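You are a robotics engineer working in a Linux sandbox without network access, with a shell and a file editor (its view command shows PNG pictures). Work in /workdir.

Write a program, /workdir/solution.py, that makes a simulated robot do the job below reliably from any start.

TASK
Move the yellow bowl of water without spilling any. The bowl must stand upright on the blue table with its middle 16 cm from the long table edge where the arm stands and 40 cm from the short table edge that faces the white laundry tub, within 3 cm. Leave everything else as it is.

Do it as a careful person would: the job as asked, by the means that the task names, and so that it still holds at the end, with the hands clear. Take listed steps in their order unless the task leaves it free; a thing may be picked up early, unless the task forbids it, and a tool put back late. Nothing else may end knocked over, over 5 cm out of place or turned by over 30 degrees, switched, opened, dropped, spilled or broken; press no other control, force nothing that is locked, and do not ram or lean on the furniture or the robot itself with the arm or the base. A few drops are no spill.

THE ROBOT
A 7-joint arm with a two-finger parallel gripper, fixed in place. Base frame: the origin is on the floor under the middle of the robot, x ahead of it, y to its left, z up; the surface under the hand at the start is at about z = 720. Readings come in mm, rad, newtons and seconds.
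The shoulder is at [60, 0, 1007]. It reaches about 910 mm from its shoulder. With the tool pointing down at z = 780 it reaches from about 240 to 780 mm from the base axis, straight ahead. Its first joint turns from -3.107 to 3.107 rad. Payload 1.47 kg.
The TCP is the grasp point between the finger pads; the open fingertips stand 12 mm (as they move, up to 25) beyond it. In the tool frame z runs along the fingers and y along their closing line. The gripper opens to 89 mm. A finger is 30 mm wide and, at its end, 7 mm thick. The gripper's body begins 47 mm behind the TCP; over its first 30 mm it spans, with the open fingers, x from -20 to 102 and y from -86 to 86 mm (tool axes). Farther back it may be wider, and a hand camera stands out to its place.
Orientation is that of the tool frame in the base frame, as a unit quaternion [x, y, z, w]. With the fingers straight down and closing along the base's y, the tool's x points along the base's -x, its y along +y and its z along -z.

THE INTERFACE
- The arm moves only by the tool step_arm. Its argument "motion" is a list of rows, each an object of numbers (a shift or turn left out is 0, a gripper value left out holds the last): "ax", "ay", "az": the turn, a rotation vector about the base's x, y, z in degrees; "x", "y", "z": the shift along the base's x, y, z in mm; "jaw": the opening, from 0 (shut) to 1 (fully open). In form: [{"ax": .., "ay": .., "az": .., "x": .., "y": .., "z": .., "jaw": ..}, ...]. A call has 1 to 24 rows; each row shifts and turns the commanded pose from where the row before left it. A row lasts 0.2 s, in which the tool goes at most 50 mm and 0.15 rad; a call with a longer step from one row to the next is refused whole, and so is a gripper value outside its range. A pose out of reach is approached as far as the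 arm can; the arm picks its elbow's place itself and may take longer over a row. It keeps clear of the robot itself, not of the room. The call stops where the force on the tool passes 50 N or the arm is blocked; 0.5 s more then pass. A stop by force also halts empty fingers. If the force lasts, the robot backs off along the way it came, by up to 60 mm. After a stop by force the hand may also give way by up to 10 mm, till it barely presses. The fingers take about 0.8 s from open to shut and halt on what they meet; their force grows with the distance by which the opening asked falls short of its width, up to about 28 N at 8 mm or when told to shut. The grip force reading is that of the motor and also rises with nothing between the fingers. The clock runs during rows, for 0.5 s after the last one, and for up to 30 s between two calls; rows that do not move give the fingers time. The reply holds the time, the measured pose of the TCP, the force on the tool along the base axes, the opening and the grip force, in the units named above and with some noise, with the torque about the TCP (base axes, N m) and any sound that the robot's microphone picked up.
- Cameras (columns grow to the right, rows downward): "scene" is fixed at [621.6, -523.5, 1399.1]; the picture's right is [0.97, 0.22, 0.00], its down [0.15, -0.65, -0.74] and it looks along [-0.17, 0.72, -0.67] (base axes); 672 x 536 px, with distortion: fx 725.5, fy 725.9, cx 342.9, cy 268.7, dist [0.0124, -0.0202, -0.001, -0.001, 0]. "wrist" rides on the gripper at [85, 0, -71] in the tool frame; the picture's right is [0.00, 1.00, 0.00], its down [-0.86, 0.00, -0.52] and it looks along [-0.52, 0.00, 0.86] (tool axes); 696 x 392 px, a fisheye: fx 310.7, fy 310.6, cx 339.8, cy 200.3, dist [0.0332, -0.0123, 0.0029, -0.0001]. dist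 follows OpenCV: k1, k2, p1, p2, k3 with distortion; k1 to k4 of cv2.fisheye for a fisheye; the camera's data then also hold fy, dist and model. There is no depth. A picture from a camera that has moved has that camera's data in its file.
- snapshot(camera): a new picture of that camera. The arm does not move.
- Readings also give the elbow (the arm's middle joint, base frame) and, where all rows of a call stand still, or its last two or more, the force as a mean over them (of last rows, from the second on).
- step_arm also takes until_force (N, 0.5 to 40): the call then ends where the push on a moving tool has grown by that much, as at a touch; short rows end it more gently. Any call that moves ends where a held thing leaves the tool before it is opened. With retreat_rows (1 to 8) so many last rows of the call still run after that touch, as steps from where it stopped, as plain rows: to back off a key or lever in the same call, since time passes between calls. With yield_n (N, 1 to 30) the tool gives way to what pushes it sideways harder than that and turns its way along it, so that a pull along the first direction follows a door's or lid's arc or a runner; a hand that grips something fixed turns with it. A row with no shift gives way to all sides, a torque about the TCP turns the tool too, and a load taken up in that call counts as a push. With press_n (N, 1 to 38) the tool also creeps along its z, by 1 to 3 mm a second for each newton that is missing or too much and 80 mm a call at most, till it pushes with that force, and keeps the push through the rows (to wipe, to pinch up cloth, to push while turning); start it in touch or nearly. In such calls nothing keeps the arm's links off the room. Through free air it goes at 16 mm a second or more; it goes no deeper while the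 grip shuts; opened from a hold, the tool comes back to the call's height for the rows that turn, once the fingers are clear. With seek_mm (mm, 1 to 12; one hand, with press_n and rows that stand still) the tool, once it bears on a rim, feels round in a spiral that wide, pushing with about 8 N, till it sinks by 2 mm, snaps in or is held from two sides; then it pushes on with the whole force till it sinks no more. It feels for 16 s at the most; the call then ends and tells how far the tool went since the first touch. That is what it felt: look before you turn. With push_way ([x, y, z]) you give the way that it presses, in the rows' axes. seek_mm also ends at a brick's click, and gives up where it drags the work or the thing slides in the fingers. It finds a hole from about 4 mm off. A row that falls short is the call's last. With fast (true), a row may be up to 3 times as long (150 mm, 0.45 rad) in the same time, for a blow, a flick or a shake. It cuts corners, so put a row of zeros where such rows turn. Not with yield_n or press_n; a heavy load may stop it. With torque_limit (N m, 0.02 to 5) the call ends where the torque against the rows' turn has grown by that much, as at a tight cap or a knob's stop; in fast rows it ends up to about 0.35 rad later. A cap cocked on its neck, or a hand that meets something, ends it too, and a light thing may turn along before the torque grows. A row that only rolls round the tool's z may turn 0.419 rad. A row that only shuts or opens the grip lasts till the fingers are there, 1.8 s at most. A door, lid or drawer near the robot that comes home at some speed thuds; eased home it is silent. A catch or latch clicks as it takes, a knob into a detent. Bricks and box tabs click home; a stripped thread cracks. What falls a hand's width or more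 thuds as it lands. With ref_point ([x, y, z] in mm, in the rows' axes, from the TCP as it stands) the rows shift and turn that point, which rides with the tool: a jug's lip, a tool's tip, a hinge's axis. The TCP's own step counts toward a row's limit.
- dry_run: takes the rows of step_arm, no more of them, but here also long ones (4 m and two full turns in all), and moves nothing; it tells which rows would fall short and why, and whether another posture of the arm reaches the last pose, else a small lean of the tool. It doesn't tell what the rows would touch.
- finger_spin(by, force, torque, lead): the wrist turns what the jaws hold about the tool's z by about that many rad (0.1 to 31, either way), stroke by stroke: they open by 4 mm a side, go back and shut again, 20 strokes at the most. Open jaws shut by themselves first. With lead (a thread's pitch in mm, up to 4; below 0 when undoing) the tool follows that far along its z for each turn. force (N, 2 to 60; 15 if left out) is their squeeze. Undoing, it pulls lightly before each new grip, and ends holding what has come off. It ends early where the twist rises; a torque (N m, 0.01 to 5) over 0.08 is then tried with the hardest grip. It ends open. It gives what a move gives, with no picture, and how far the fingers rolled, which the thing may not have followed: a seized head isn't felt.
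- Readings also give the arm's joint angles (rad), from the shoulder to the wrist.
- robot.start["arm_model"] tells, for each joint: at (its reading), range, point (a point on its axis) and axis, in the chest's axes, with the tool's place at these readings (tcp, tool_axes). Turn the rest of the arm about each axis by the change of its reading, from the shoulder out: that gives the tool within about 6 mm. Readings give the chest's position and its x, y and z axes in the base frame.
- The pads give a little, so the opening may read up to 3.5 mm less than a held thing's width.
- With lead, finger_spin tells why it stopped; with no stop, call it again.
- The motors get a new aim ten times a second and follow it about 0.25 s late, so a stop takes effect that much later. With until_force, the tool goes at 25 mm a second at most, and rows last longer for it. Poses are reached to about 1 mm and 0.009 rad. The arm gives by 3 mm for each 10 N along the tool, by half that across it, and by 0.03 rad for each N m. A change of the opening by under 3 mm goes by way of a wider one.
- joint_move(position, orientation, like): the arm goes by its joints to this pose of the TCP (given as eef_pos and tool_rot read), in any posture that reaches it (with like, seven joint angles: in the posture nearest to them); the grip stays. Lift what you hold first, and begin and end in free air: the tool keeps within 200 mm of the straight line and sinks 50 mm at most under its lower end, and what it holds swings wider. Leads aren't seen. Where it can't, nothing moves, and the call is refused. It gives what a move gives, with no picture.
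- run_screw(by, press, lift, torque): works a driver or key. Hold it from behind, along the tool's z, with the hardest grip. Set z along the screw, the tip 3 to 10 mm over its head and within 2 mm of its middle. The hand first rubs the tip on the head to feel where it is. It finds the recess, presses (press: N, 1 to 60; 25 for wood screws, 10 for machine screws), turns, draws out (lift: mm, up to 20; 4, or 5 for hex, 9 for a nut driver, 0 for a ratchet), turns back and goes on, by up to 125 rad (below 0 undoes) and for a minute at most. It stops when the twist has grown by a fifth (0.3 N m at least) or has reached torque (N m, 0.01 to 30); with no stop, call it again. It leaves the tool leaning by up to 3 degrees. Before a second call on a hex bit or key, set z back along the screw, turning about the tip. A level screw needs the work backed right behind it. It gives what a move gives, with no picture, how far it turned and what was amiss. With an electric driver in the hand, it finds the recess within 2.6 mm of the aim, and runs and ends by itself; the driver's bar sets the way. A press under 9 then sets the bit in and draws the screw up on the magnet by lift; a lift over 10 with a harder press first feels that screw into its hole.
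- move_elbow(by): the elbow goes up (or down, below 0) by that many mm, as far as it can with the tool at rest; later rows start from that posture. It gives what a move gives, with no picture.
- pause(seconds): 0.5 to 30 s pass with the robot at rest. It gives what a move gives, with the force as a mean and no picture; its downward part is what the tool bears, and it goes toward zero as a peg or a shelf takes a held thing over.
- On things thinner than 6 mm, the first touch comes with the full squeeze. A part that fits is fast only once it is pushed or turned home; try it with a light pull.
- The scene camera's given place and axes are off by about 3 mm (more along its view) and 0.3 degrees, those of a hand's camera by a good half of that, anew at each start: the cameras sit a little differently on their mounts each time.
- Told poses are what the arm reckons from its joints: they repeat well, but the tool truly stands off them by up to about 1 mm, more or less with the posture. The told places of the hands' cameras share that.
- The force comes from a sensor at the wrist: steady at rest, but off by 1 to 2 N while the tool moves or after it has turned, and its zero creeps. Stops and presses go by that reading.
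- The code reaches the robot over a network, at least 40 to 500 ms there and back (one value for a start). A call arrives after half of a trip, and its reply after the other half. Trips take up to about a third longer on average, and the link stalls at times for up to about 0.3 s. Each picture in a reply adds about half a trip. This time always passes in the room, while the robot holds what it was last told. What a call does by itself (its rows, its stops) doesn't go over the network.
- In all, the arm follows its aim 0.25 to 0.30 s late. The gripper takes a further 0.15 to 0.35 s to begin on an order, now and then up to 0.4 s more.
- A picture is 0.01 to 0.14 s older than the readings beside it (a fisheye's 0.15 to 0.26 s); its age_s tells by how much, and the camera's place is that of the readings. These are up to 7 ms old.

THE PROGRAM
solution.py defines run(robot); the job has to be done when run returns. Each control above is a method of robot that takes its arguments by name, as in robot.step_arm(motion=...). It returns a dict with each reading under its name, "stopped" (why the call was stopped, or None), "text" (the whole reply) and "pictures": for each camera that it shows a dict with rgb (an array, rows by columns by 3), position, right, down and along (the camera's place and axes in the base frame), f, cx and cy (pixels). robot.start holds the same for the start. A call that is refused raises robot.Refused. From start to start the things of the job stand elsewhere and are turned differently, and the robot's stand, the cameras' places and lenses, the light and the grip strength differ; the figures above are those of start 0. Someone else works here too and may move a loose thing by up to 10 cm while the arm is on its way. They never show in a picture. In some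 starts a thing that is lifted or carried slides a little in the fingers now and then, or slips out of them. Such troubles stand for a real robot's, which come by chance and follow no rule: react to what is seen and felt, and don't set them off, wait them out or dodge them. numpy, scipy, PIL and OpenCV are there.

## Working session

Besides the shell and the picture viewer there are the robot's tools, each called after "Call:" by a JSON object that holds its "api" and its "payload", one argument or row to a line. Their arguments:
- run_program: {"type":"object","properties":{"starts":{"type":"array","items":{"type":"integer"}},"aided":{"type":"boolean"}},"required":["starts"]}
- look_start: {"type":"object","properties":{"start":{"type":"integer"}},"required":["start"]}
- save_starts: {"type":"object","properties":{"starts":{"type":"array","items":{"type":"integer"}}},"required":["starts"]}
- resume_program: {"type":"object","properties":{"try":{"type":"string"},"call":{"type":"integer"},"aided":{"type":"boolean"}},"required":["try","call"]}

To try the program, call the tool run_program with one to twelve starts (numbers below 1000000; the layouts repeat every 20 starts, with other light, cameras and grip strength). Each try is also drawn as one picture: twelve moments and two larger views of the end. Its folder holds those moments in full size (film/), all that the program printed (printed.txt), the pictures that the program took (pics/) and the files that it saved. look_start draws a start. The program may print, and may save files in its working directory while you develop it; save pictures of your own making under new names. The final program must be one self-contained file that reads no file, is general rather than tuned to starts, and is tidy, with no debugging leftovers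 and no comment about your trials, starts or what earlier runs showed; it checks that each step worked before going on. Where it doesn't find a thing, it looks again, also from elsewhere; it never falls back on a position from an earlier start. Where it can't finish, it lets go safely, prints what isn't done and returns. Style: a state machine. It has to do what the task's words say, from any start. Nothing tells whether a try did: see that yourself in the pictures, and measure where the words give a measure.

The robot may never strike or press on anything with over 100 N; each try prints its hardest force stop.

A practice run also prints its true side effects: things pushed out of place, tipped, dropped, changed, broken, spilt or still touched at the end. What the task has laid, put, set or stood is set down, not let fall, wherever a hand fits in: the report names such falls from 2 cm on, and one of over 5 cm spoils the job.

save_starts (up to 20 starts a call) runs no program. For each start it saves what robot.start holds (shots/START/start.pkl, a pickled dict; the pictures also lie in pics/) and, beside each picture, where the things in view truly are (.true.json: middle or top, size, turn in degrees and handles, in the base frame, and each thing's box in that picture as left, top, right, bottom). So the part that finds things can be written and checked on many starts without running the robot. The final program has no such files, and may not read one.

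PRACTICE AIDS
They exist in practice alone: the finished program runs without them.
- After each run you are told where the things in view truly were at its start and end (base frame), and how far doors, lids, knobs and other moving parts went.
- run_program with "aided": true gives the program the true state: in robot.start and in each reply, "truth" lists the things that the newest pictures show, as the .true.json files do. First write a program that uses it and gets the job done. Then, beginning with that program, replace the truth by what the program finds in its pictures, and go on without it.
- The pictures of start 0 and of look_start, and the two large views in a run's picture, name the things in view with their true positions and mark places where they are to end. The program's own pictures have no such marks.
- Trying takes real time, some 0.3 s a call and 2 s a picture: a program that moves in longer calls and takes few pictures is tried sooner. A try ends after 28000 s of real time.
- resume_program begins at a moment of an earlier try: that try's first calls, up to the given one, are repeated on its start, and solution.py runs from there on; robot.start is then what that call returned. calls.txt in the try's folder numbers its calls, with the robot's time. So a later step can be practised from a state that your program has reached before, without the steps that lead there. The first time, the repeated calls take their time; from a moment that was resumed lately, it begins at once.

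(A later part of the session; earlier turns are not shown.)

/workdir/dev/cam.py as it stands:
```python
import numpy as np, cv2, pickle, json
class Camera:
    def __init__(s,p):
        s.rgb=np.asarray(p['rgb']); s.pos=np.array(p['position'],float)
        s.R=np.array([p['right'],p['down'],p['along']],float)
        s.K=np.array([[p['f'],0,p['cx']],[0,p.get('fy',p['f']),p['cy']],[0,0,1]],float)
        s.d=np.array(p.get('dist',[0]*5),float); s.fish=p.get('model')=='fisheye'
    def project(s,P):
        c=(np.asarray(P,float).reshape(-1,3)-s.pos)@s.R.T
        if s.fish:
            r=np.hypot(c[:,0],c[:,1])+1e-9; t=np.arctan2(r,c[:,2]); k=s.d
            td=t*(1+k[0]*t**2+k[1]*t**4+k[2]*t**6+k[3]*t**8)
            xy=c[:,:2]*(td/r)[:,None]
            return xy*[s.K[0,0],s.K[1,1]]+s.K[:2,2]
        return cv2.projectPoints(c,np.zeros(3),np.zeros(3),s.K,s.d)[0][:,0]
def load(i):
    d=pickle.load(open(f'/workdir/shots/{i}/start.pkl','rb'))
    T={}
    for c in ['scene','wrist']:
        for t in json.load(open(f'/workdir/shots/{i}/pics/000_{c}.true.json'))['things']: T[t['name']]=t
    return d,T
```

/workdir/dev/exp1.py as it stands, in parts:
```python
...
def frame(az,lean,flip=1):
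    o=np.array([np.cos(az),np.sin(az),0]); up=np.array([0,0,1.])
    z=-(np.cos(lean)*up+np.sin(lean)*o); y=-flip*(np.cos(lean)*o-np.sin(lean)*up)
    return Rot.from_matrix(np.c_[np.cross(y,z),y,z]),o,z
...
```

View /workdir/pics/w.png

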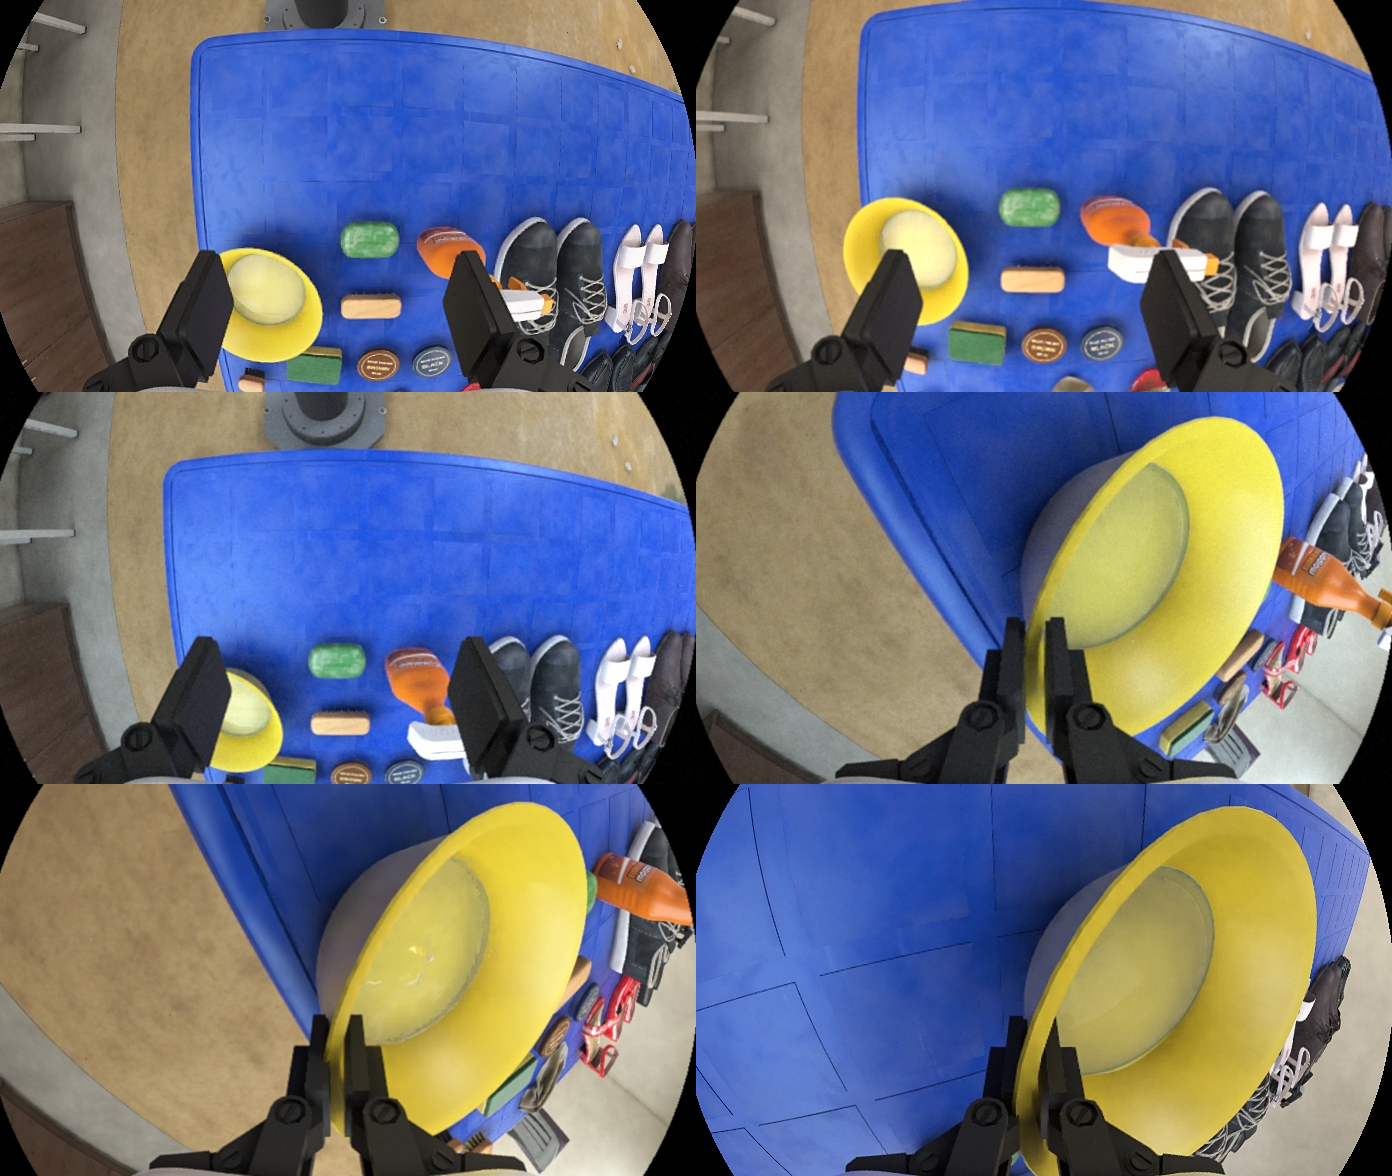

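```bash
cd /workdir; cp solution.py dev/exp2.py; cat > solution.py <<'E'
"""Move the yellow bowl of water to its place on the blue table.

SURVEY -> APPROACH -> GRIP -> LIFT -> CARRY -> SET_DOWN -> RELEASE -> SURVEY

The hand pinches the bowl's wall and carries it low, level and over bare table
only, so that it can be set down anywhere. Any trouble on the way leads through
SET_DOWN and RELEASE to a new SURVEY, which also judges whether the job is done.
Lengths are in mm, in the base frame.
"""
from collections import namedtuple
from enum import Enum, auto

import cv2
import numpy as np
from scipy import ndimage
from scipy.optimize import least_squares
from scipy.spatial.transform import Rotation

UP = np.array([0.0, 0.0, 1.0])

# The task. The laundry tub stands beyond the short edge on the robot's right.
FROM_LONG_EDGE = 160.0
FROM_SHORT_EDGE = 400.0
CLOSE_ENOUGH = 20.0
ROUGH_TABLE_Z = 720.0

# The bowl.
RIM_RADIUS = 96.5
FOOT_RADIUS = 62.0
BOWL_HEIGHT = 75.0
WALL_LEAN = np.radians(22.5)

# The grip. A side is the bearing of the hand from the bowl's middle.
GRIP_RADIUS = 86.0
GRIP_BELOW_RIM = 17.0
GRIP_SIDES = np.radians([-110, -130, -90, -150, -170, -70])
END_SIDE = np.radians(-90)
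JAW_AROUND_WALL = 0.55
MIN_WALL_GAP, MAX_WALL_GAP = 1.5, 14.0
HOVER = 75.0
HAND_ROOM = 45.0

# The carry.
CARRY_HEIGHT = 25.0
MIN_FOOT_GAP = 10.0
MAX_TILT = np.radians(7)
LEG = 70.0
LEAST_ROOM = RIM_RADIUS + 4
AMPLE_ROOM = RIM_RADIUS + 45

# Looking.
SURVEY_Z = 1080.0
SURVEY_SPOTS = [(520, -70), (520, 150), (450, 30), (600, 0), (460, -190)]
SURVEY_POSTURE = [0.0, 0.3, -0.1, 1.35, 0.0, 1.85, 2.7]
CELL = 2.5
GRID = np.stack(np.meshgrid(np.arange(100, 1000, CELL), np.arange(-450, 650, CELL),
                            indexing="ij"), axis=-1)

MAX_ROUNDS = 12


class State(Enum):
    SURVEY = auto()
    APPROACH = auto()
    GRIP = auto()
    LIFT = auto()
    CARRY = auto()
    SET_DOWN = auto()
    RELEASE = auto()
    DONE = auto()


class CannotFinish(Exception):
    """The job can't be completed; the message says why."""


def norm(vectors):
    return np.linalg.norm(vectors, axis=-1)


def heading(angle):
    return np.array([np.cos(angle), np.sin(angle), 0.0])


# ------------------------------------------------------------------- pictures

class View:
    """A picture with its camera's model and the two colours that matter."""

    def __init__(self, picture):
        self.position = np.array(picture["position"], float)
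        self.axes = np.array([picture[k] for k in ("right", "down", "along")], float)
        self.focal = np.array([picture["f"], picture.get("fy", picture["f"])])
        self.centre = np.array([picture["cx"], picture["cy"]])
        self.dist = np.array(picture.get("dist", np.zeros(5)), float)
        self.fisheye = picture.get("model") == "fisheye"

        rgb = cv2.GaussianBlur(np.asarray(picture["rgb"], np.float32), (0, 0), 0.8)
        r, g, b = cv2.split(rgb)
        self.blue = ((b - r > 0.3 * b) & (b - r > 22) & (b > 1.12 * g)).astype(np.float32)
        yellow = np.maximum(np.minimum(r, g) - b - np.abs(r - g), 0)
        self.yellow = yellow / max(np.percentile(yellow, 99.5), 25.0)
        self.frame = np.ones_like(self.yellow)

    def project(self, points):
        x, y, z = np.moveaxis((points - self.position) @ self.axes.T, -1, 0)
        if self.fisheye:
            off_axis = np.hypot(x, y) + 1e-9
            angle = np.arctan2(off_axis, z)
            gain = angle * np.polyval([*self.dist[3::-1], 1], angle ** 2) / off_axis
            u, v = x * gain, y * gain
        else:
            k1, k2, p1, p2, k3 = self.dist
            x, y = np.clip([x, y] / np.maximum(z, 1.0), -1.2, 1.2)
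            r2 = x * x + y * y
            gain = np.polyval([k3, k2, k1, 1], r2)
            u = x * gain + 2 * p1 * x * y + p2 * (r2 + 2 * x * x)
            v = y * gain + 2 * p2 * x * y + p1 * (r2 + 2 * y * y)
        return np.stack([u, v], axis=-1) * self.focal + self.centre

    def from_above(self, layer, z):
        """The layer laid out on GRID as if all that it shows lay at height z."""
        return sample(layer, self.project(np.dstack([GRID, np.full(GRID.shape[:2], z)])))


def sample(layer, pixels, outside=0.0):
    return ndimage.map_coordinates(layer, [pixels[..., 1], pixels[..., 0]], order=1, cval=outside)


# ------------------------------------------------------------------- the bowl

class Bowl(namedtuple("Bowl", "top axis")):
    """The bowl's pose: the middle of its rim and its upward axis."""

    @property
    def tilt(self):
        return np.arccos(min(self.axis[2], 1.0))

    @property
    def foot(self):
        return self.top - BOWL_HEIGHT * self.axis

    @property
    def lowest_z(self):
        return self.foot[2] - FOOT_RADIUS * np.sin(self.tilt)

    def rim(self):
        first = np.cross([0, 1, 0], self.axis)
        first /= norm(first)
        angles = np.linspace(0, 2 * np.pi, 120, endpoint=False)[:, None]
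        return self.top + RIM_RADIUS * (np.cos(angles) * first
                                        + np.sin(angles) * np.cross(self.axis, first))


def rim_edges(view, bowl, reach):
    """Where the yellow ends, within reach pixels across the expected rim.

    Gives the rim points' indices, the edge pixels and the outward normals.
    """
    pixels = view.project(bowl.rim())
    normals = (np.roll(pixels, -1, 0) - np.roll(pixels, 1, 0))[:, ::-1] * [1, -1]
    normals /= norm(normals)[:, None] + 1e-9
    normals *= np.sign(np.sum(normals * (pixels - pixels.mean(0))))
    offsets = np.arange(-reach - 1.5, reach + 1.6, 0.5)
    profiles = sample(view.yellow, pixels[:, None] + offsets[:, None] * normals[:, None], np.nan)
    drops = np.nan_to_num(profiles[:, :-6] - profiles[:, 6:])
    edges = pixels + offsets[3:-3][drops.argmax(1), None] * normals
    found = np.flatnonzero(drops.max(1) > 0.15)
    return found, edges[found], normals[found]


def fit_bowl(views, guess, upright):
    """Fit the rim to the pictures; gives the bowl and the share of its rim seen."""
    def pose(change):
        axis = UP if upright else guess.axis + np.append(change[3:], 0) / RIM_RADIUS
        return Bowl(guess.top + change[:3], axis / norm(axis))

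    def misses(change, edges):
        rim = pose(change).rim()
        return [np.sum((view.project(rim[found]) - pixels) * normals, axis=1)
                for view, (found, pixels, normals) in zip(views, edges)]

    def residuals(change, edges):
        return np.concatenate(misses(change, edges) + [0.05 * change])

    change = np.zeros(3 if upright else 5)
    for reach in (24, 16, 10, 6, 4):
        edges = [rim_edges(view, pose(change), reach) for view in views]
        change = least_squares(residuals, change, args=(edges,),
                               loss="cauchy", f_scale=1 + reach / 8).x
    bowl = pose(change)
    seen = max(np.sum(np.abs(miss) < 3) for miss in misses(change, edges))
    return bowl, seen / len(bowl.rim())


def best_bowl(views, guesses, upright):
    """The best fit from these guesses, or None if too little of a rim shows."""
    bowl, share = max((fit_bowl(views, guess, upright) for guess in guesses),
                      key=lambda fit: fit[1])
    return bowl if share > 0.5 else None


def find_standing_bowl(views, table_z):
    """Search the whole table for a yellow ring as wide as the rim."""
    span = np.arange(-48, 49) * CELL
    beyond = np.hypot(*np.meshgrid(span, span)) - RIM_RADIUS
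    ring = np.where(np.abs(beyond) < 12, -np.sign(beyond), 0).astype(np.float32)
    rim_z = table_z + BOWL_HEIGHT
    score = cv2.filter2D(sum(view.from_above(view.yellow, rim_z) for view in views), -1, ring)
    middle = GRID.reshape(-1, 2)[score.argmax()]
    return best_bowl(views, [Bowl(np.append(middle, rim_z), UP)], upright=True)


# ------------------------------------------------------------------ the table

class Table(namedtuple("Table", "corner axes z")):
    """The table's top; its axes point inward from the long and the short edge."""

    def from_edges(self, points):
        return (points - self.corner) @ self.axes.T

    @property
    def goal(self):
        return self.corner + np.array([FROM_LONG_EDGE, FROM_SHORT_EDGE]) @ self.axes


def outermost_line(points, inward):
    """Offset of the outermost straight run of points, and the points on it."""
    depth = points @ inward
    offset = np.median(depth[depth < np.percentile(depth, 10) + 6])
    return offset, points[np.abs(depth - offset) < 4]


def find_table(views, z):
    """The near long edge and the right short edge, from views above the table."""
    outline = [[], []]
    for view in views:
        labels, count = ndimage.label(
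            ndimage.binary_opening(view.from_above(view.blue, z) > 0.5))
        if count == 0:
            continue
        top = labels == 1 + np.bincount(labels.ravel())[1:].argmax()
        in_frame = ndimage.binary_erosion(view.from_above(view.frame, z) > 0.5, iterations=3)
        for axis in (0, 1):
            first = top & (top.cumsum(axis) == 1) & in_frame
            outline[axis].extend(GRID[first] - np.eye(2)[axis] * CELL / 2)
    near, right = map(np.array, outline)
    if min(len(near), len(right)) == 0:
        return None

    on_long = max((outermost_line(near, heading(angle)[:2])[1]
                   for angle in np.radians(np.arange(-30, 30.1, 0.5))), key=len)
    if len(on_long) * CELL < 300:
        return None
    angle = -np.arctan(np.polyfit(on_long[:, 1], on_long[:, 0], 1)[0])
    axes = np.array([heading(angle)[:2], heading(angle + np.pi / 2)[:2]])
    short_offset, on_short = outermost_line(right, axes[1])
    if len(on_short) * CELL < 150:
        return None
    return Table(np.array([np.median(on_long @ axes[0]), short_offset]) @ axes, axes, z)


class Room:
    """How far each place is from table that no picture showed as bare."""

    def __init__(self, views, table, bowl):
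        bare = np.any([view.from_above(view.blue, table.z) > 0.5 for view in views], axis=0)
        on_table = table.from_edges(GRID).min(-1) > 15
        under_bowl = norm(GRID - bowl.top[:2]) < LEAST_ROOM + 8
        taken = ndimage.binary_opening(on_table & ~bare & ~under_bowl, iterations=2)
        self.distance = ndimage.distance_transform_edt(~taken) * CELL

    def at(self, points):
        return sample(self.distance, (np.atleast_2d(points) - GRID[0, 0])[..., ::-1] / CELL)


def plan_route(room, table, start):
    """Stops for the bowl's middle on a route with one bend, or None if it is barred."""
    ends = GRID[norm(GRID - table.goal) < CLOSE_ENOUGH - 5]
    end = ends[np.argmin(norm(ends - table.goal)
                         + 2 * np.maximum(LEAST_ROOM + 15 - room.at(ends), 0))]

    bends = GRID[::6, ::6].reshape(-1, 2)
    bends = bends[table.from_edges(bends).min(-1) > RIM_RADIUS]
    bends = np.vstack([(start + end) / 2, bends])
    cost = np.zeros(len(bends))
    for tip in (start, end):
        free = room.at(np.linspace(tip, bends, 50))
        squeeze = np.maximum(AMPLE_ROOM - free, 0).mean(0)
        cost += norm(bends - tip) * (1 + squeeze / 4)
        cost[free.min(0) < LEAST_ROOM] = np.inf
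    if not np.isfinite(cost.min()):
        return None

    bend, stops = bends[cost.argmin()], []
    for a, b in ((start, bend), (bend, end)):
        stops.extend(np.linspace(a, b, int(norm(b - a) / LEG) + 2)[1:])
    return stops


# -------------------------------------------------------------------- the arm

def grip_rotation(side):
    """Fingers along the leaning wall on that side, closing across it."""
    out = heading(side)
    z = -np.cos(WALL_LEAN) * UP - np.sin(WALL_LEAN) * out
    y = np.sin(WALL_LEAN) * UP - np.cos(WALL_LEAN) * out
    return Rotation.from_matrix(np.column_stack([np.cross(y, z), y, z]))


def grip_pose(bowl, side, back=0.0):
    """The tool's pose on the wall, or so far back from it along the fingers."""
    rotation = grip_rotation(side)
    point = bowl.top + GRIP_RADIUS * heading(side) - GRIP_BELOW_RIM * UP
    return point - rotation.apply([0, 0, back]), rotation


def survey_pose(spot):
    """High over the spot, with the hand's camera looking nearly straight down."""
    yaw = np.arctan2(spot[1], spot[0]) + np.radians(15)
    return np.append(spot, SURVEY_Z), Rotation.from_euler("yz", [np.radians(200), yaw])


def row(shift, turn):
    values = np.concatenate([shift, np.degrees(turn)])
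    return dict(zip(("x", "y", "z", "ax", "ay", "az"), values.tolist()))


class Arm:
    """Moves to absolute poses and keeps the newest readings."""

    def __init__(self, robot):
        self.robot = robot
        self.readings = robot.start

    @property
    def position(self):
        return np.array(self.readings["eef_pos"], float)

    @property
    def rotation(self):
        return Rotation.from_quat(self.readings["tool_rot"])

    @property
    def gap(self):
        return self.readings["finger_gap"]

    def look(self, camera):
        return View(self.robot.snapshot(camera=camera)["pictures"][camera])

    def is_at(self, position, rotation):
        return (norm(position - self.position) < 5
                and (rotation * self.rotation.inv()).magnitude() < 0.04)

    def can_reach(self, poses):
        poses = [(self.position, self.rotation), *poses]
        rows = [row(b[0] - a[0], (b[1] * a[1].inv()).as_rotvec())
                for a, b in zip(poses, poses[1:])]
        return "every row is in reach" in self.robot.dry_run(motion=rows)["text"]

    def move(self, position, rotation=None, speed=200.0, **guard):
        """Go straight, easing in and out, at up to speed mm/s; True on arrival."""
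        rotation = self.rotation if rotation is None else rotation
        shift = position - self.position
        turn = (rotation * self.rotation.inv()).as_rotvec()
        count = int(np.pi / 2 * max(norm(shift) / (0.2 * speed), norm(turn) / 0.12)) + 1
        shares = np.diff(-np.cos(np.linspace(0, np.pi, count + 1))) / 2
        rows = [row(share * shift, share * turn) for share in shares]
        for first in range(0, count, 24):
            self.readings = self.robot.step_arm(motion=rows[first:first + 24], **guard)
            if self.readings["stopped"]:
                return False
        return self.is_at(position, rotation)

    def take_posture(self, position, rotation, joints):
        """Go to the pose with the joints near these angles, or else in a straight line."""
        try:
            self.readings = self.robot.joint_move(
                position=position.tolist(), orientation=rotation.as_quat().tolist(), like=joints)
        except self.robot.Refused:
            self.move(position, rotation)

    def rise(self):
        if self.position[2] < SURVEY_Z - 40:
            self.move(np.append(self.position[:2], SURVEY_Z - 30))

    def set_jaw(self, *openings):
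        rows = [{"jaw": float(opening)} for opening in openings]
        self.readings = self.robot.step_arm(motion=rows + [{}, {}, {}])


# -------------------------------------------------------------------- the job

class Job:
    """One method for each state; each gives the next state."""

    def __init__(self, robot):
        self.arm = Arm(robot)
        self.rounds = 0
        self.table = None
        self.room = None
        self.bowl = None
        self.route = []
        self.side = None
        self.in_hand = None

    def survey(self):
        """Find the bowl, the edges and a route, from more spots where needed."""
        self.arm.rise()
        self.arm.take_posture(*survey_pose(SURVEY_SPOTS[0]), SURVEY_POSTURE)
        overhead = [self.arm.look("wrist")]
        for spot in SURVEY_SPOTS[1:]:
            self.arm.move(*survey_pose(spot))
            overhead = overhead[-2:] + [self.arm.look("wrist")]
            trouble = self.read_table(overhead, self.arm.look("scene"))
            if trouble is None:
                break
        else:
            raise CannotFinish(trouble)
        if self.bowl_is_placed():
            return State.DONE
        self.rounds += 1
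        if self.rounds > MAX_ROUNDS:
            raise CannotFinish(f"it was not brought there in {MAX_ROUNDS} attempts")
        return State.APPROACH

    def approach(self):
        """Hover over the wall and make sure that the bowl is still there."""
        self.side = self.choose_side()
        position, rotation = grip_pose(self.bowl, self.side, HOVER)
        self.arm.set_jaw(JAW_AROUND_WALL)
        if not (self.arm.move(position + 150 * UP, rotation)
                and self.arm.move(position, rotation, speed=150)):
            return self.retry("the hand did not get over the bowl", State.SURVEY)
        bowl = find_standing_bowl([self.arm.look("wrist")], self.table.z)
        if bowl is None or norm(bowl.top - self.bowl.top) > 12:
            return self.retry("the bowl is no longer where it was seen", State.SURVEY)
        self.bowl = Bowl(np.append(bowl.top[:2], self.bowl.top[2]), UP)
        return State.GRIP

    def grip(self):
        """Straddle the wall, see that it is between the fingers, and pinch it."""
        if not self.arm.move(*grip_pose(self.bowl, self.side), speed=40, until_force=4):
            return self.retry("the fingers did not get round the wall", State.RELEASE)
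        bowl = best_bowl([self.arm.look("wrist")], [self.bowl], upright=True)
        if bowl is None or norm(bowl.top - self.bowl.top) > 12:
            return self.retry("the wall is not between the fingers", State.RELEASE)
        self.arm.set_jaw(0.25, 0)
        self.note_hold(self.bowl)
        if not self.pinches_wall():
            return self.retry("the fingers did not shut on the wall", State.RELEASE)
        return State.LIFT

    def lift(self):
        arrived = self.arm.move(self.arm.position + CARRY_HEIGHT * UP, speed=30)
        return self.check_carry(arrived)

    def carry(self):
        """Go one leg of the route, turning the hand toward its last side."""
        turn = (END_SIDE - self.side) / len(self.route)
        self.side += turn
        top = np.append(self.route.pop(0), self.bowl.top[2])
        return self.check_carry(self.move_bowl(top, turn * UP))

    def set_down(self):
        """Level the bowl and lower it until the table is felt and seen to bear it."""
        for _ in range(4):
            if self.foot_gap() > MIN_FOOT_GAP / 2:
                self.move_bowl(self.bowl.top, np.cross(self.bowl.axis, UP))
            depth = np.clip(self.foot_gap(), 0, CARRY_HEIGHT) + 6
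            self.arm.move(self.arm.position - depth * UP, speed=12, until_force=2.5)
            if not self.see_held_bowl() or not self.pinches_wall() or self.foot_gap() < 5:
                break
        return State.RELEASE

    def release(self):
        """Open gently and draw the fingers out along the wall."""
        self.arm.set_jaw(*[jaw for jaw in (0.15, 0.25) if self.arm.gap < MAX_WALL_GAP],
                         JAW_AROUND_WALL)
        if self.arm.gap < 2 * MAX_WALL_GAP:
            raise CannotFinish("the fingers do not open")
        self.in_hand = None
        self.arm.move(self.arm.position - self.arm.rotation.apply([0, 0, HOVER]), speed=60)
        return State.SURVEY

    # Helpers of the states.

    @staticmethod
    def retry(reason, state):
        print(f"Trying again: {reason}.")
        return state

    def read_table(self, overhead, scene):
        """Take the bowl, the table and the route from the views; gives what is amiss."""
        views = overhead + [scene]
        self.bowl = find_standing_bowl(views, ROUGH_TABLE_Z)
        if self.bowl is None:
            return "no upright yellow bowl was found"
        self.table = find_table(overhead, self.bowl.foot[2])
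        if self.table is None:
            return "the table's edges were not found"
        self.room = Room(views, self.table, self.bowl)
        self.route = plan_route(self.room, self.table, self.bowl.top[:2])
        if self.route is None and not self.bowl_is_placed():
            return "other things bar the way"
        return None

    def bowl_is_placed(self):
        return norm(self.bowl.top[:2] - self.table.goal) < CLOSE_ENOUGH

    def choose_side(self):
        for side in GRIP_SIDES:
            hover, rotation = grip_pose(self.bowl, side, HOVER)
            poses = [(hover + 150 * UP, rotation), (hover, rotation), grip_pose(self.bowl, side)]
            if self.room.at(hover[:2])[0] > HAND_ROOM and self.arm.can_reach(poses):
                return side
        raise CannotFinish("no free side of the bowl is in reach")

    def pinches_wall(self):
        return MIN_WALL_GAP < self.arm.gap < MAX_WALL_GAP

    def foot_gap(self):
        return self.bowl.lowest_z - self.table.z

    def note_hold(self, bowl):
        self.bowl = bowl
        self.in_hand = Bowl(*self.arm.rotation.inv().apply([bowl.top - self.arm.position,
                                                           bowl.axis]))

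    def move_bowl(self, top, turn):
        """Bring the held bowl's top there, turned by that rotation vector."""
        rotation = Rotation.from_rotvec(turn) * self.arm.rotation
        return self.arm.move(top - rotation.apply(self.in_hand.top), rotation, speed=60)

    def see_held_bowl(self):
        """Measure the bowl anew: still as it was held, sagged, or down on the table."""
        offset, axis = self.arm.rotation.apply(self.in_hand)
        held = self.bowl = Bowl(self.arm.position + offset, axis)
        fallen = Bowl(np.append(held.top[:2], self.table.z + BOWL_HEIGHT), UP)
        sag = Rotation.from_rotvec(np.radians(10) * np.cross(heading(self.side), UP))
        sagged = Bowl(self.arm.position + sag.apply(offset), sag.apply(axis))
        for camera in ("wrist", "scene"):
            bowl = best_bowl([self.arm.look(camera)], [held, sagged, fallen], upright=False)
            if bowl is not None:
                self.note_hold(bowl)
                return True
        return False

    def check_carry(self, arrived):
        if not self.see_held_bowl():
            return self.retry("the bowl is not seen in the hand", State.SET_DOWN)
        if not self.pinches_wall():
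            return self.retry("the bowl has left the fingers", State.RELEASE)
        if self.foot_gap() < MIN_FOOT_GAP or self.bowl.tilt > MAX_TILT:
            return self.retry("the bowl has slid in the fingers", State.SET_DOWN)
        if not arrived:
            return self.retry("the arm stopped short", State.SET_DOWN)
        return State.CARRY if self.route else State.SET_DOWN


def run(robot):
    job = Job(robot)
    steps = {
        State.SURVEY: job.survey,
        State.APPROACH: job.approach,
        State.GRIP: job.grip,
        State.LIFT: job.lift,
        State.CARRY: job.carry,
        State.SET_DOWN: job.set_down,
        State.RELEASE: job.release,
    }
    state = State.SURVEY
    try:
        while state is not State.DONE:
            state = steps[state]()
    except (CannotFinish, robot.Refused) as reason:
        print(f"Not done: the bowl is not known to be in its place, because {reason}.")
        return
    long_edge, short_edge = job.table.from_edges(job.bowl.top[:2])
    print(f"Done: the bowl stands {long_edge:.0f} mm from the long edge "
          f"and {short_edge:.0f} mm from the short edge.")
E
cat > dev/off1.py <<'E'
import sys,glob,pickle,time; sys.path.insert(0,'/workdir')
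from solution import *
from cam import load
np.set_printoptions(precision=1,suppress=True,linewidth=200)
for i in range(1,13):
    d,T=load(i); out=[]
    goal=np.array(T['bar of soap']['centre'][:2])+[-160,115] if 'bar of soap' in T else np.array(T['cleaner spray']['centre'][:2])+[-170,-10]
    for f in sorted(glob.glob(f'/workdir/runs/004_start{i}/s?_*.pkl')):
        P,tr,rd=pickle.load(open(f,'rb')); t=f.split('_')[-1][:-4]
        b=[x for x in tr if x['name']=='water bowl'][0]; c=np.array(b['centre'])
        V={k:View(p) for k,p in P.items()}
        if t in('survey','pre'):
            B=find_standing_bowl(list(V.values()),720); s=fit_bowl(list(V.values()),B,True)[1]
            out.append(f"{t} {B.top-37*B.axis-c} {s:.2f}")
            if t=='survey':
                tb=find_table([V['wrist']],720); out.append(f"goal {tb and tb.goal-goal}")
        elif t in ('in','up','m2'):
            B,s=fit_bowl([V['wrist']],Bowl(c+[4,-4,42],UP),False)
            out.append(f"{t} {B.top-37*B.axis-c} {np.degrees(B.axis[:2])}/{b['tilt']} {s:.2f}")
    print(i,' | '.join(out))
E
cd dev; time python3 off1.py
```

```text
1 survey [-2.9  3.   9.1] 0.82 | goal [-0.7  1.3] | pre [-4.7 -2.8  2.9] 0.92 | in [-4.5 -1.8  2.2] [-0.3 -0.3]/0 0.75 | up [-4.  -2.3  2.7] [-1.2 -2.5]/3 0.80 | m2 [-3.6 -3.1  3. ] [-0.5 -2.5]/2 0.80
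2 survey [-0.7 -1.7 -1.2] 1.00 | goal [5.8 3.9] | pre [ 1.3 -2.5 -2.5] 0.92 | in [ 1.1 -2.8 -2.7] [-0.2 -0. ]/0 0.78 | up [ 1.2 -1.9 -2.7] [-2.1 -3. ]/3 0.78 | m2 [ 1.7 -1.8 -3.2] [-6.7 -2.8]/7 0.75
3 survey [-3.7  0.1 -0.2] 1.00 | goal [7.5 3.3] | pre [ 1.1 -3.5 -0.1] 0.89 | in [ 1.4 -3.2 -0.7] [-0.3 -0.1]/0 0.76 | up [ 1.1 -3.3 -1.1] [-1.6 -2.9]/3 0.78 | m2 [ 2.8 -2.9 -0.5] [-1.1 -2.9]/3 0.77
4 survey [-4.  -0.8 -0.3] 0.88 | goal [2.5 3.9] | pre [-1.4 -0.6 -2.3] 0.91 | in [-0.7 -0.2 -3. ] [-0.2 -0.3]/0 0.81 | up [-0.6 -0.9 -3. ] [-0.6 -3.3]/3 0.81 | m2 [-1.2  0.5 -2.7] [-0.  -2.9]/3 0.80
5 survey [-3.1  0.3  1.6] 1.00 | goal [1.9 3.7] | pre [-2.7 -1.4 -2.7] 0.92 | in [-2.3 -1.2 -3.2] [-0.1 -0.2]/0 0.80 | up [-3.  -1.2 -3.7] [-1.1 -2.8]/3 0.77 | m2 [-1.9 -0.5 -3.5] [-0.8 -2.8]/3 0.73
6 survey [-0.4  1.1  4.6] 1.00 | goal [5.7 8.8] | pre [ 0.5  0.4 -1.8] 0.92 | in [ 0.9  0.9 -2.5] [-0.5 -0.5]/0 0.78 | up [ 1.1  1.  -3. ] [-0.8 -3.4]/3 0.78 | m2 [ 1.3  1.2 -3.1] [ 0.2 -3.1]/3 0.78
7 survey [-0.9 -0.9  4.3] 0.99 | goal [5.7 1.4] | pre [-2.5 -2.7 -0. ] 0.92 | in [-2.5 -2.2 -0.7] [-0.2 -0. ]/0 0.77 | up [-2.3 -2.4 -0.9] [-1.7 -2.5]/3 0.77 | m2 [-0.9 -2.5 -0.6] [-0.4 -2.7]/3 0.76
8 survey [-0.  -1.8 -3. ] 1.00 | goal [-1.2  1.3] | pre [-3.7 -0.4 -1.6] 0.91 | in [-3.3 -0.7 -1.4] [-0.2  0.1]/0 0.77 | up [ 8.4 29.1 -5.2] [-1.8 -0.7]/3 0.60 | m2 [-3.5 -0.9 -1.7] [-0.3  0.1]/0 0.83
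9 survey [-1.1 -1.3 -4.7] 1.00 | goal [4.4 3.7] | pre [ 0.7 -1.5 -4.6] 0.92 | in [ 1.  -1.9 -3.9] [ 0.1 -0.1]/0 0.78 | up [ 0.8 -1.4 -4.4] [1.2 2.6]/3 0.80 | m2 [ 1.4 -1.2 -4.1] [-0.9  2.8]/3 0.82
10 survey [-0.   3.7  0.8] 1.00 | goal [-0.8  1.4] | pre [-3.1 -1.8 -2.2] 0.91 | in [-2.5 -1.7 -2.3] [ 0.  -0.1]/0 0.78 | up [-2.6 -1.6 -2.8] [-1.1 -3. ]/3 0.77 | m2 [-1.6 -2.1 -2.7] [-0.4 -2.4]/2 0.79
11 survey [-1.9 -0.5 -4.4] 1.00 | goal [1.9 1.2] | pre [-2.5 -2.6 -1.4] 0.92 | in [-2.3 -2.2 -1.6] [-0.  -0.2]/0 0.77 | up [-2.6 -2.3 -1.2] [-1.8 -2.7]/3 0.78 | m2 [-1.2 -2.5 -1.5] [-0.7 -2.8]/3 0.81
12 survey [-2.3 -1.3  1.3] 1.00 | goal [1.6 3.7] | pre [-0.9 -3.  -2.1] 0.92 | in [-0.6 -2.9 -2.2] [-0.1 -0.1]/0 0.77 | up [-0.5 -2.2 -2.3] [-0.8 -2.3]/2 0.82 | m2 [ 0.8 -2.1 -2.5] [-0.2 -2.4]/2 0.81
real	0m7.262s
user	0m6.786s
sys	0m0.403s
```

```bash
cd /workdir/dev; cat > off2.py <<'E'
import sys,glob,pickle,time; sys.path.insert(0,'/workdir')
from solution import *
P,tr,rd=pickle.load(open(glob.glob('/workdir/runs/004_start8/s?_up.pkl')[0],'rb'))
c=np.array([x for x in tr if x['name']=='water bowl'][0]['centre']); V=View(P['wrist'])
G=Bowl(c+[4,-4,42],UP);B,s=fit_bowl([V],G,False)
im=P['wrist']['rgb'][:,:,::-1].copy()
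for b,col in((G,(0,255,0)),(B,(0,0,255))):
    for p in V.project(b.rim()): cv2.circle(im,(int(p[0]),int(p[1])),1,col,-1)
cv2.imwrite('/workdir/pics/w.png',np.hstack([im,np.repeat((V.yellow.clip(0,1)*255).astype('uint8')[...,None],3,2)]))
E
python3 off2.py
```

```text
(no output)
```

View /workdir/pics/w.png

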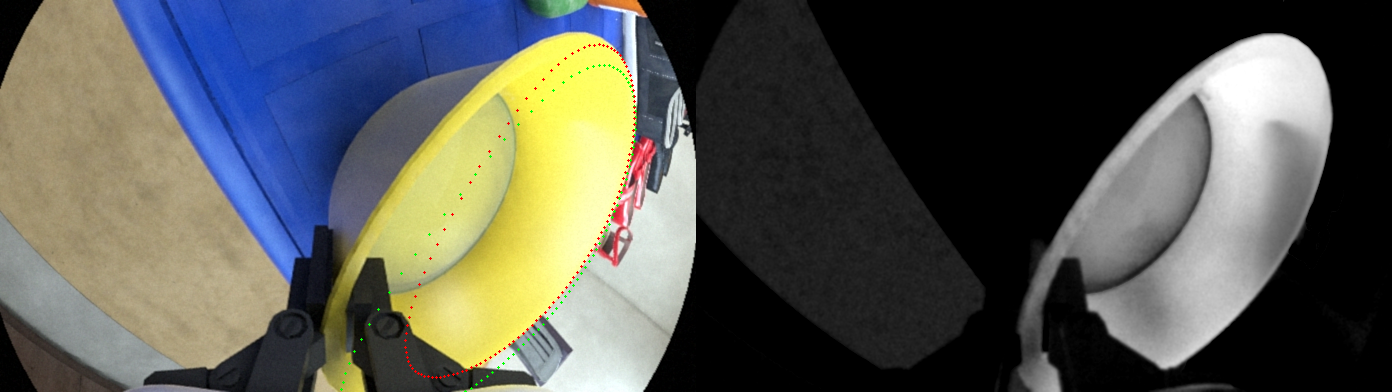

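```bash
cd /workdir; python3 - <<'E'
s=open('solution.py').read()
a=s.index('def rim_edges'); b=s.index('def best_bowl')
s=s[:a]+'''class RimEdges:
    """Where the yellow ends in a view, within reach mm across the expected rim."""

    def __init__(self, view, rim, reach):
        pixels = view.project(rim)
        normals = (np.roll(pixels, -1, 0) - np.roll(pixels, 1, 0))[:, ::-1] * [1, -1]
        lengths = norm(normals) + 1e-9
        normals *= np.sign(np.sum(normals * (pixels - pixels.mean(0)))) / lengths[:, None]
        scale = np.clip(view.focal[0] / norm(rim - view.position), 1, 5)

        offsets = np.arange(-reach * scale.max() - 1.5, reach * scale.max() + 1.6, 0.5)
        lines = pixels[:, None] + offsets[:, None] * normals[:, None]
        profiles = sample(view.yellow, lines, np.nan)
        drops = np.nan_to_num(profiles[:, :-6] - profiles[:, 6:])
        drops[np.abs(offsets[3:-3]) > reach * scale[:, None]] = 0

        self.view = view
        self.found = drops.max(1) > 0.15
        self.pixels = pixels + offsets[3:-3][drops.argmax(1), None] * normals
        self.normals = normals / scale[:, None]
        self.shares = lengths / max(lengths @ sample(view.frame, pixels), lengths.sum() / 2)

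    def misses(self, rim):
        return np.sum((self.view.project(rim) - self.pixels) * self.normals, axis=1)[self.found]

    def share_on(self, rim):
        return self.shares[self.found][np.abs(self.misses(rim)) < 3].sum()


def fit_bowl(views, guess, upright):
    """Fit the rim to the pictures; gives the bowl and the share of its rim seen."""
    def pose(change):
        axis = UP if upright else guess.axis + np.append(change[3:], 0) / RIM_RADIUS
        return Bowl(guess.top + change[:3], axis / norm(axis))

    def residuals(change):
        rim = pose(change).rim()
        return np.concatenate([edges.misses(rim) for edges in all_edges] + [0.05 * change])

    best = np.zeros(3 if upright else 5)
    for reach in (25, 16, 10, 6, 4):
        all_edges = [RimEdges(view, pose(best).rim(), reach) for view in views]
        best = least_squares(residuals, best, loss="cauchy", f_scale=0.5 + reach / 5).x
    bowl = pose(best)
    return bowl, max(edges.share_on(bowl.rim()) for edges in all_edges)


'''+s[b:]
s=s.replace("""        self.bowl = Bowl(np.append(bowl.top[:2], self.bowl.top[2]), UP)
""","""        self.bowl = bowl
""")
s=s.replace("""        if bowl is None or norm(bowl.top - self.bowl.top) > 12:
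            return self.retry("the bowl is no""","""        if bowl is None or norm(bowl.top - self.bowl.top) > 18:
            return self.retry("the bowl is no""")
s=s.replace("""        if bowl is None or norm(bowl.top - self.bowl.top) > 12:
            return self.retry("the wall is not between the fingers", State.RELEASE)
        self.arm.set_jaw(0.25, 0)
        self.note_hold(self.bowl)
""","""        if bowl is None or norm(bowl.top - self.bowl.top) > 8:
            return self.retry("the wall is not between the fingers", State.RELEASE)
        self.table = self.table._replace(z=bowl.foot[2])
        self.arm.set_jaw(0.25, 0)
        self.note_hold(bowl)
""")
s=s.replace("BOWL_HEIGHT = 75.0","BOWL_HEIGHT = 74.0").replace("GRIP_BELOW_RIM = 17.0","GRIP_BELOW_RIM = 16.0").replace("GRIP_RADIUS = 86.0","GRIP_RADIUS = 84.0")
open('solution.py','w').write(s)
E
cd dev; cat > off3.py <<'E'
import sys,glob,pickle,time; sys.path.insert(0,'/workdir')
from solution import *
rng=np.random.default_rng(0); R=[]
for f in sorted(glob.glob('/workdir/runs/004_start*/s[1-8]_*.pkl')):
    P,tr,rd=pickle.load(open(f,'rb')); b=[x for x in tr if x['name']=='water bowl'][0]; c=np.array(b['centre']); V=View(P['wrist'])
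    for k in range(8):
        ax=UP+np.r_[rng.uniform(-.12,.12,2),0]
        B,s=fit_bowl([V],Bowl(c+[0,0,37]+rng.uniform(-12,12,3),ax/norm(ax)),False)
        R.append((norm(B.top-36*B.axis-c),abs(np.degrees(B.tilt)-b['tilt']),s))
R=np.array(R); g=R[:,0]<8
print(len(R),g.mean(),'good',R[g].min(0),R[g].max(0),'bad',np.sort(R[~g,2])[-12:])
E
time python3 off3.py
```

```text
768 0.9140625 good [1.79179588 0.00253988 0.81162521] [6.35894737 1.02935163 0.97270702] bad [0.63860768 0.64376477 0.64383877 0.6476405  0.64814489 0.64828338
 0.65377361 0.65453007 0.66871102 0.69471048 0.71382079 0.71533709]
real	0m43.642s
user	0m43.643s
sys	0m0.140s
```

```bash
cd /workdir; python3 - <<'E'
s=open('solution.py').read()
s=s.replace("share > 0.5 else","share > MIN_RIM_SHARE else").replace("CELL = 2.5\n","MIN_RIM_SHARE = 0.75\nCELL = 2.5\n")
a=s.index("        fallen = Bowl("); b=s.index("            if bowl is not None:\n                self.note_hold")
s=s[:a]+'''        guesses = [Bowl(held.top - share * self.foot_gap() * UP, axis) for share in (0, 0.5, 1)]
        for hinge in self.side + np.radians([0, 180, -90]):
            sag = Rotation.from_rotvec(np.radians(12) * heading(hinge))
            guesses.append(Bowl(self.arm.position + sag.apply(offset), sag.apply(axis)))
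        for camera in ("wrist", "scene"):
            bowl = best_bowl([self.arm.look(camera)], guesses, upright=False)
'''+s[b:]
s=s.replace("still as it was held, sagged, or down on the table","still as it was held, slid down, or swung")
open('dev/master.py','w').write(s)
E
cat > dev/tail.py <<'E'

import pickle
_LOG=open('log.txt','w'); np.set_printoptions(precision=1,suppress=True,linewidth=200)
_TR=[None]; _N=[0]
def _look(self,camera):
    r=self.robot.snapshot(camera=camera); _TR[0]=r.get('truth'); return View(r['pictures'][camera])
Arm.look=_look
def _wrap(name):
    f=getattr(Job,name)
    def g(self):
        nxt=f(self); rd=self.arm.readings
        tr=[x for x in (rd.get('truth') or []) if x['name']=='water bowl']
        B=self.bowl
        print(name,'>',nxt.name,rd['time'],'B',B.top-36*B.axis,np.degrees(B.axis[:2]),'gap %.1f'%self.foot_gap(),tr and (tr[0]['centre'],tr[0]['tilt']),'jaw',rd['finger_gap'],'F',rd['contact_force'],'q',np.array(rd['joint angles']),(rd['stopped'] or '')[:50],file=_LOG,flush=True)
        if name=='survey':
            print('  goal',self.table.goal,'z %.1f'%self.table.z,'route',np.array(self.route).round().tolist() if self.route else None,file=_LOG)
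            im=cv2.applyColorMap(np.clip(self.room.distance*1.5,0,255).astype('uint8'),cv2.COLORMAP_VIRIDIS); im[self.room.distance==0]=(0,0,255)
            for p in [B.top[:2]]+list(self.route or []): cv2.circle(im,tuple(((p-GRID[0,0])/CELL).astype(int)[::-1].tolist()),int(RIM_RADIUS/CELL),(255,255,255),1)
            cv2.imwrite(f'room{_N[0]}.png',im); _N[0]+=1
        return nxt
    setattr(Job,name,g)
for _n in 'survey approach grip lift carry set_down release'.split(): _wrap(_n)
E
cat dev/master.py dev/tail.py > solution.py
```

```text
(no output)
```

Call:
{"api": "run_program", "payload": {
  "starts": [8,9,13,14,15,16],
  "aided": true
}}

```text
start 8: the program ran to its end; ended at 80 s after 46 calls; force stops 0; side effects: none; picture: runs/005_start8/film.png
truly, at the start (base frame, mm): water bowl middle [750.0, -124.0, 758.0], turned 87.0 degrees; cleaner spray trigger middle [670.0, 210.0, 900.0], turned to -0.0 degrees (shut 0.0, open 20.0); cleaner spray middle [670.0, 180.0, 832.0], turned -90.0 degrees; bar of soap middle [660.0, 55.0, 735.0], turned -90.0 degrees; small scrubbing brush middle [770.0, 60.0, 737.0], turned -90.0 degrees
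truly, at the end (base frame, mm): water bowl middle [501.0, 171.0, 758.0], turned 128.0 degrees; cleaner spray trigger middle [670.0, 210.0, 900.0], turned to -0.0 degrees (shut 0.0, open 20.0); cleaner spray middle [670.0, 180.0, 832.0], turned -90.0 degrees; bar of soap middle [660.0, 55.0, 735.0], turned -90.0 degrees; small scrubbing brush middle [770.0, 60.0, 737.0], turned -90.0 degrees
truly, parts that move: cleaner spray trigger turns from 0 (shut) to 20 (open) degrees: -0 at the start, -0 to -0 on the way, -0 at the end
Done: the bowl stands 160 mm from the long edge and 399 mm from the short edge.

start 9: the program ran to its end; ended at 93 s after 61 calls; force stops 0; side effects: none; picture: runs/005_start9/film.png
truly, at the start (base frame, mm): water bowl middle [566.0, -96.0, 758.0], turned 81.0 degrees; bar of soap middle [610.0, 105.0, 735.0], turned -90.0 degrees; small scrubbing brush middle [720.0, 110.0, 737.0], turned -90.0 degrees; cleaner spray middle [620.0, 230.0, 832.0], turned -90.0 degrees; cleaner spray trigger middle [620.0, 260.0, 900.0], turned to -0.0 degrees (shut 0.0, open 20.0); sponge middle [850.0, 15.0, 736.0]; polish dauber middle [900.0, -105.0, 739.0], turned -100.0 degrees
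truly, at the end (base frame, mm): water bowl middle [453.0, 224.0, 758.0], turned 105.0 degrees; cleaner spray trigger middle [620.0, 260.0, 900.0], turned to -0.0 degrees (shut 0.0, open 20.0); cleaner spray middle [620.0, 230.0, 832.0], turned -90.0 degrees; bar of soap middle [610.0, 105.0, 735.0], turned -90.0 degrees; small scrubbing brush middle [720.0, 110.0, 737.0], turned -90.0 degrees
truly, parts that move: cleaner spray trigger turns from 0 (shut) to 20 (open) degrees: -0 at the start, -0 to -0 on the way, -0 at the end
Trying again: the bowl has slid in the fingers.
Done: the bowl stands 161 mm from the long edge and 402 mm from the short edge.

start 13: the program ran to its end; ended at 70 s after 39 calls; force stops 0; side effects: none; picture: runs/005_start13/film.png
truly, at the start (base frame, mm): water bowl middle [529.0, -76.0, 758.0], turned -93.0 degrees; bar of soap middle [610.0, 105.0, 735.0], turned -90.0 degrees
truly, at the end (base frame, mm): water bowl middle [456.0, 225.0, 758.0], turned -75.0 degrees; cleaner spray trigger middle [620.0, 260.0, 900.0], turned to -0.0 degrees (shut 0.0, open 20.0); cleaner spray middle [620.0, 230.0, 832.0], turned -90.0 degrees; bar of soap middle [610.0, 105.0, 735.0], turned -90.0 degrees; small scrubbing brush middle [720.0, 110.0, 737.0], turned -90.0 degrees
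truly, parts that move: cleaner spray trigger turns from 0 (shut) to 20 (open) degrees: -0 at the start, -0 to -0 on the way, -0 at the end
Done: the bowl stands 162 mm from the long edge and 404 mm from the short edge.

start 14: the program ran to its end; ended at 71 s after 39 calls; force stops 0; side effects: none; picture: runs/005_start14/film.png
truly, at the start (base frame, mm): water bowl middle [535.0, -76.0, 758.0], turned -85.0 degrees; cleaner spray trigger middle [620.0, 260.0, 900.0], turned to -0.0 degrees (shut 0.0, open 20.0); cleaner spray middle [620.0, 230.0, 832.0], turned -90.0 degrees; bar of soap middle [610.0, 105.0, 735.0], turned -90.0 degrees; small scrubbing brush middle [720.0, 110.0, 737.0], turned -90.0 degrees; trainer middle [725.0, 385.0, 777.0], turned -177.0 degrees
truly, at the end (base frame, mm): water bowl middle [456.0, 225.0, 758.0], turned -61.0 degrees; cleaner spray trigger middle [620.0, 260.0, 900.0], turned to -0.0 degrees (shut 0.0, open 20.0); cleaner spray middle [620.0, 230.0, 832.0], turned -90.0 degrees; bar of soap middle [610.0, 105.0, 735.0], turned -90.0 degrees; small scrubbing brush middle [720.0, 110.0, 737.0], turned -90.0 degrees
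truly, parts that move: cleaner spray trigger turns from 0 (shut) to 20 (open) degrees: -0 at the start, -0 to -0 on the way, -0 at the end
Done: the bowl stands 162 mm from the long edge and 399 mm from the short edge.

start 15: the program ran to its end; ended at 74 s after 45 calls; force stops 0; side effects: none; picture: runs/005_start15/film.png
truly, at the start (base frame, mm): water bowl middle [695.0, -73.0, 758.0], turned -169.0 degrees; cleaner spray trigger middle [670.0, 260.0, 900.0], turned to -0.0 degrees (shut 0.0, open 20.0); cleaner spray middle [670.0, 230.0, 832.0], turned -90.0 degrees
truly, at the end (base frame, mm): water bowl middle [504.0, 224.0, 758.0], turned -150.0 degrees; cleaner spray trigger middle [670.0, 260.0, 900.0], turned to -0.0 degrees (shut 0.0, open 20.0); cleaner spray middle [670.0, 230.0, 832.0], turned -90.0 degrees; bar of soap middle [660.0, 105.0, 735.0], turned -90.0 degrees; small scrubbing brush middle [770.0, 110.0, 737.0], turned -90.0 degrees
truly, parts that move: cleaner spray trigger turns from 0 (shut) to 20 (open) degrees: -0 at the start, -0 to -0 on the way, -0 at the end
Done: the bowl stands 161 mm from the long edge and 400 mm from the short edge.

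start 16: the program ran to its end; ended at 87 s after 43 calls; force stops 0; side effects: none; picture: runs/005_start16/film.png
truly, at the start (base frame, mm): water bowl middle [638.0, -51.0, 758.0], turned 91.0 degrees; cleaner spray trigger middle [620.0, 260.0, 900.0], turned to -0.0 degrees (shut 0.0, open 20.0); cleaner spray middle [620.0, 230.0, 832.0], turned -90.0 degrees; bar of soap middle [610.0, 105.0, 735.0], turned -90.0 degrees; small scrubbing brush middle [720.0, 110.0, 737.0], turned -90.0 degrees; brown polish lid middle [850.0, 130.0, 738.0], turned 80.0 degrees; sponge middle [850.0, 15.0, 736.0]; brown polish tin middle [850.0, 130.0, 729.0], turned 80.0 degrees; black polish lid middle [850.0, 230.0, 738.0], turned 100.0 degrees; trainer middle [725.0, 385.0, 777.0], turned -177.0 degrees; black polish tin middle [850.0, 230.0, 729.0], turned 100.0 degrees
truly, at the end (base frame, mm): water bowl middle [451.0, 225.0, 758.0], turned 111.0 degrees; cleaner spray trigger middle [620.0, 260.0, 900.0], turned to -0.0 degrees (shut 0.0, open 20.0); cleaner spray middle [620.0, 230.0, 832.0], turned -90.0 degrees; bar of soap middle [610.0, 105.0, 735.0], turned -90.0 degrees; small scrubbing brush middle [720.0, 110.0, 737.0], turned -90.0 degrees
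truly, parts that move: cleaner spray trigger turns from 0 (shut) to 20 (open) degrees: -0 at the start, -0 to -0 on the way, -0 at the end
Done: the bowl stands 159 mm from the long edge and 401 mm from the short edge.
```

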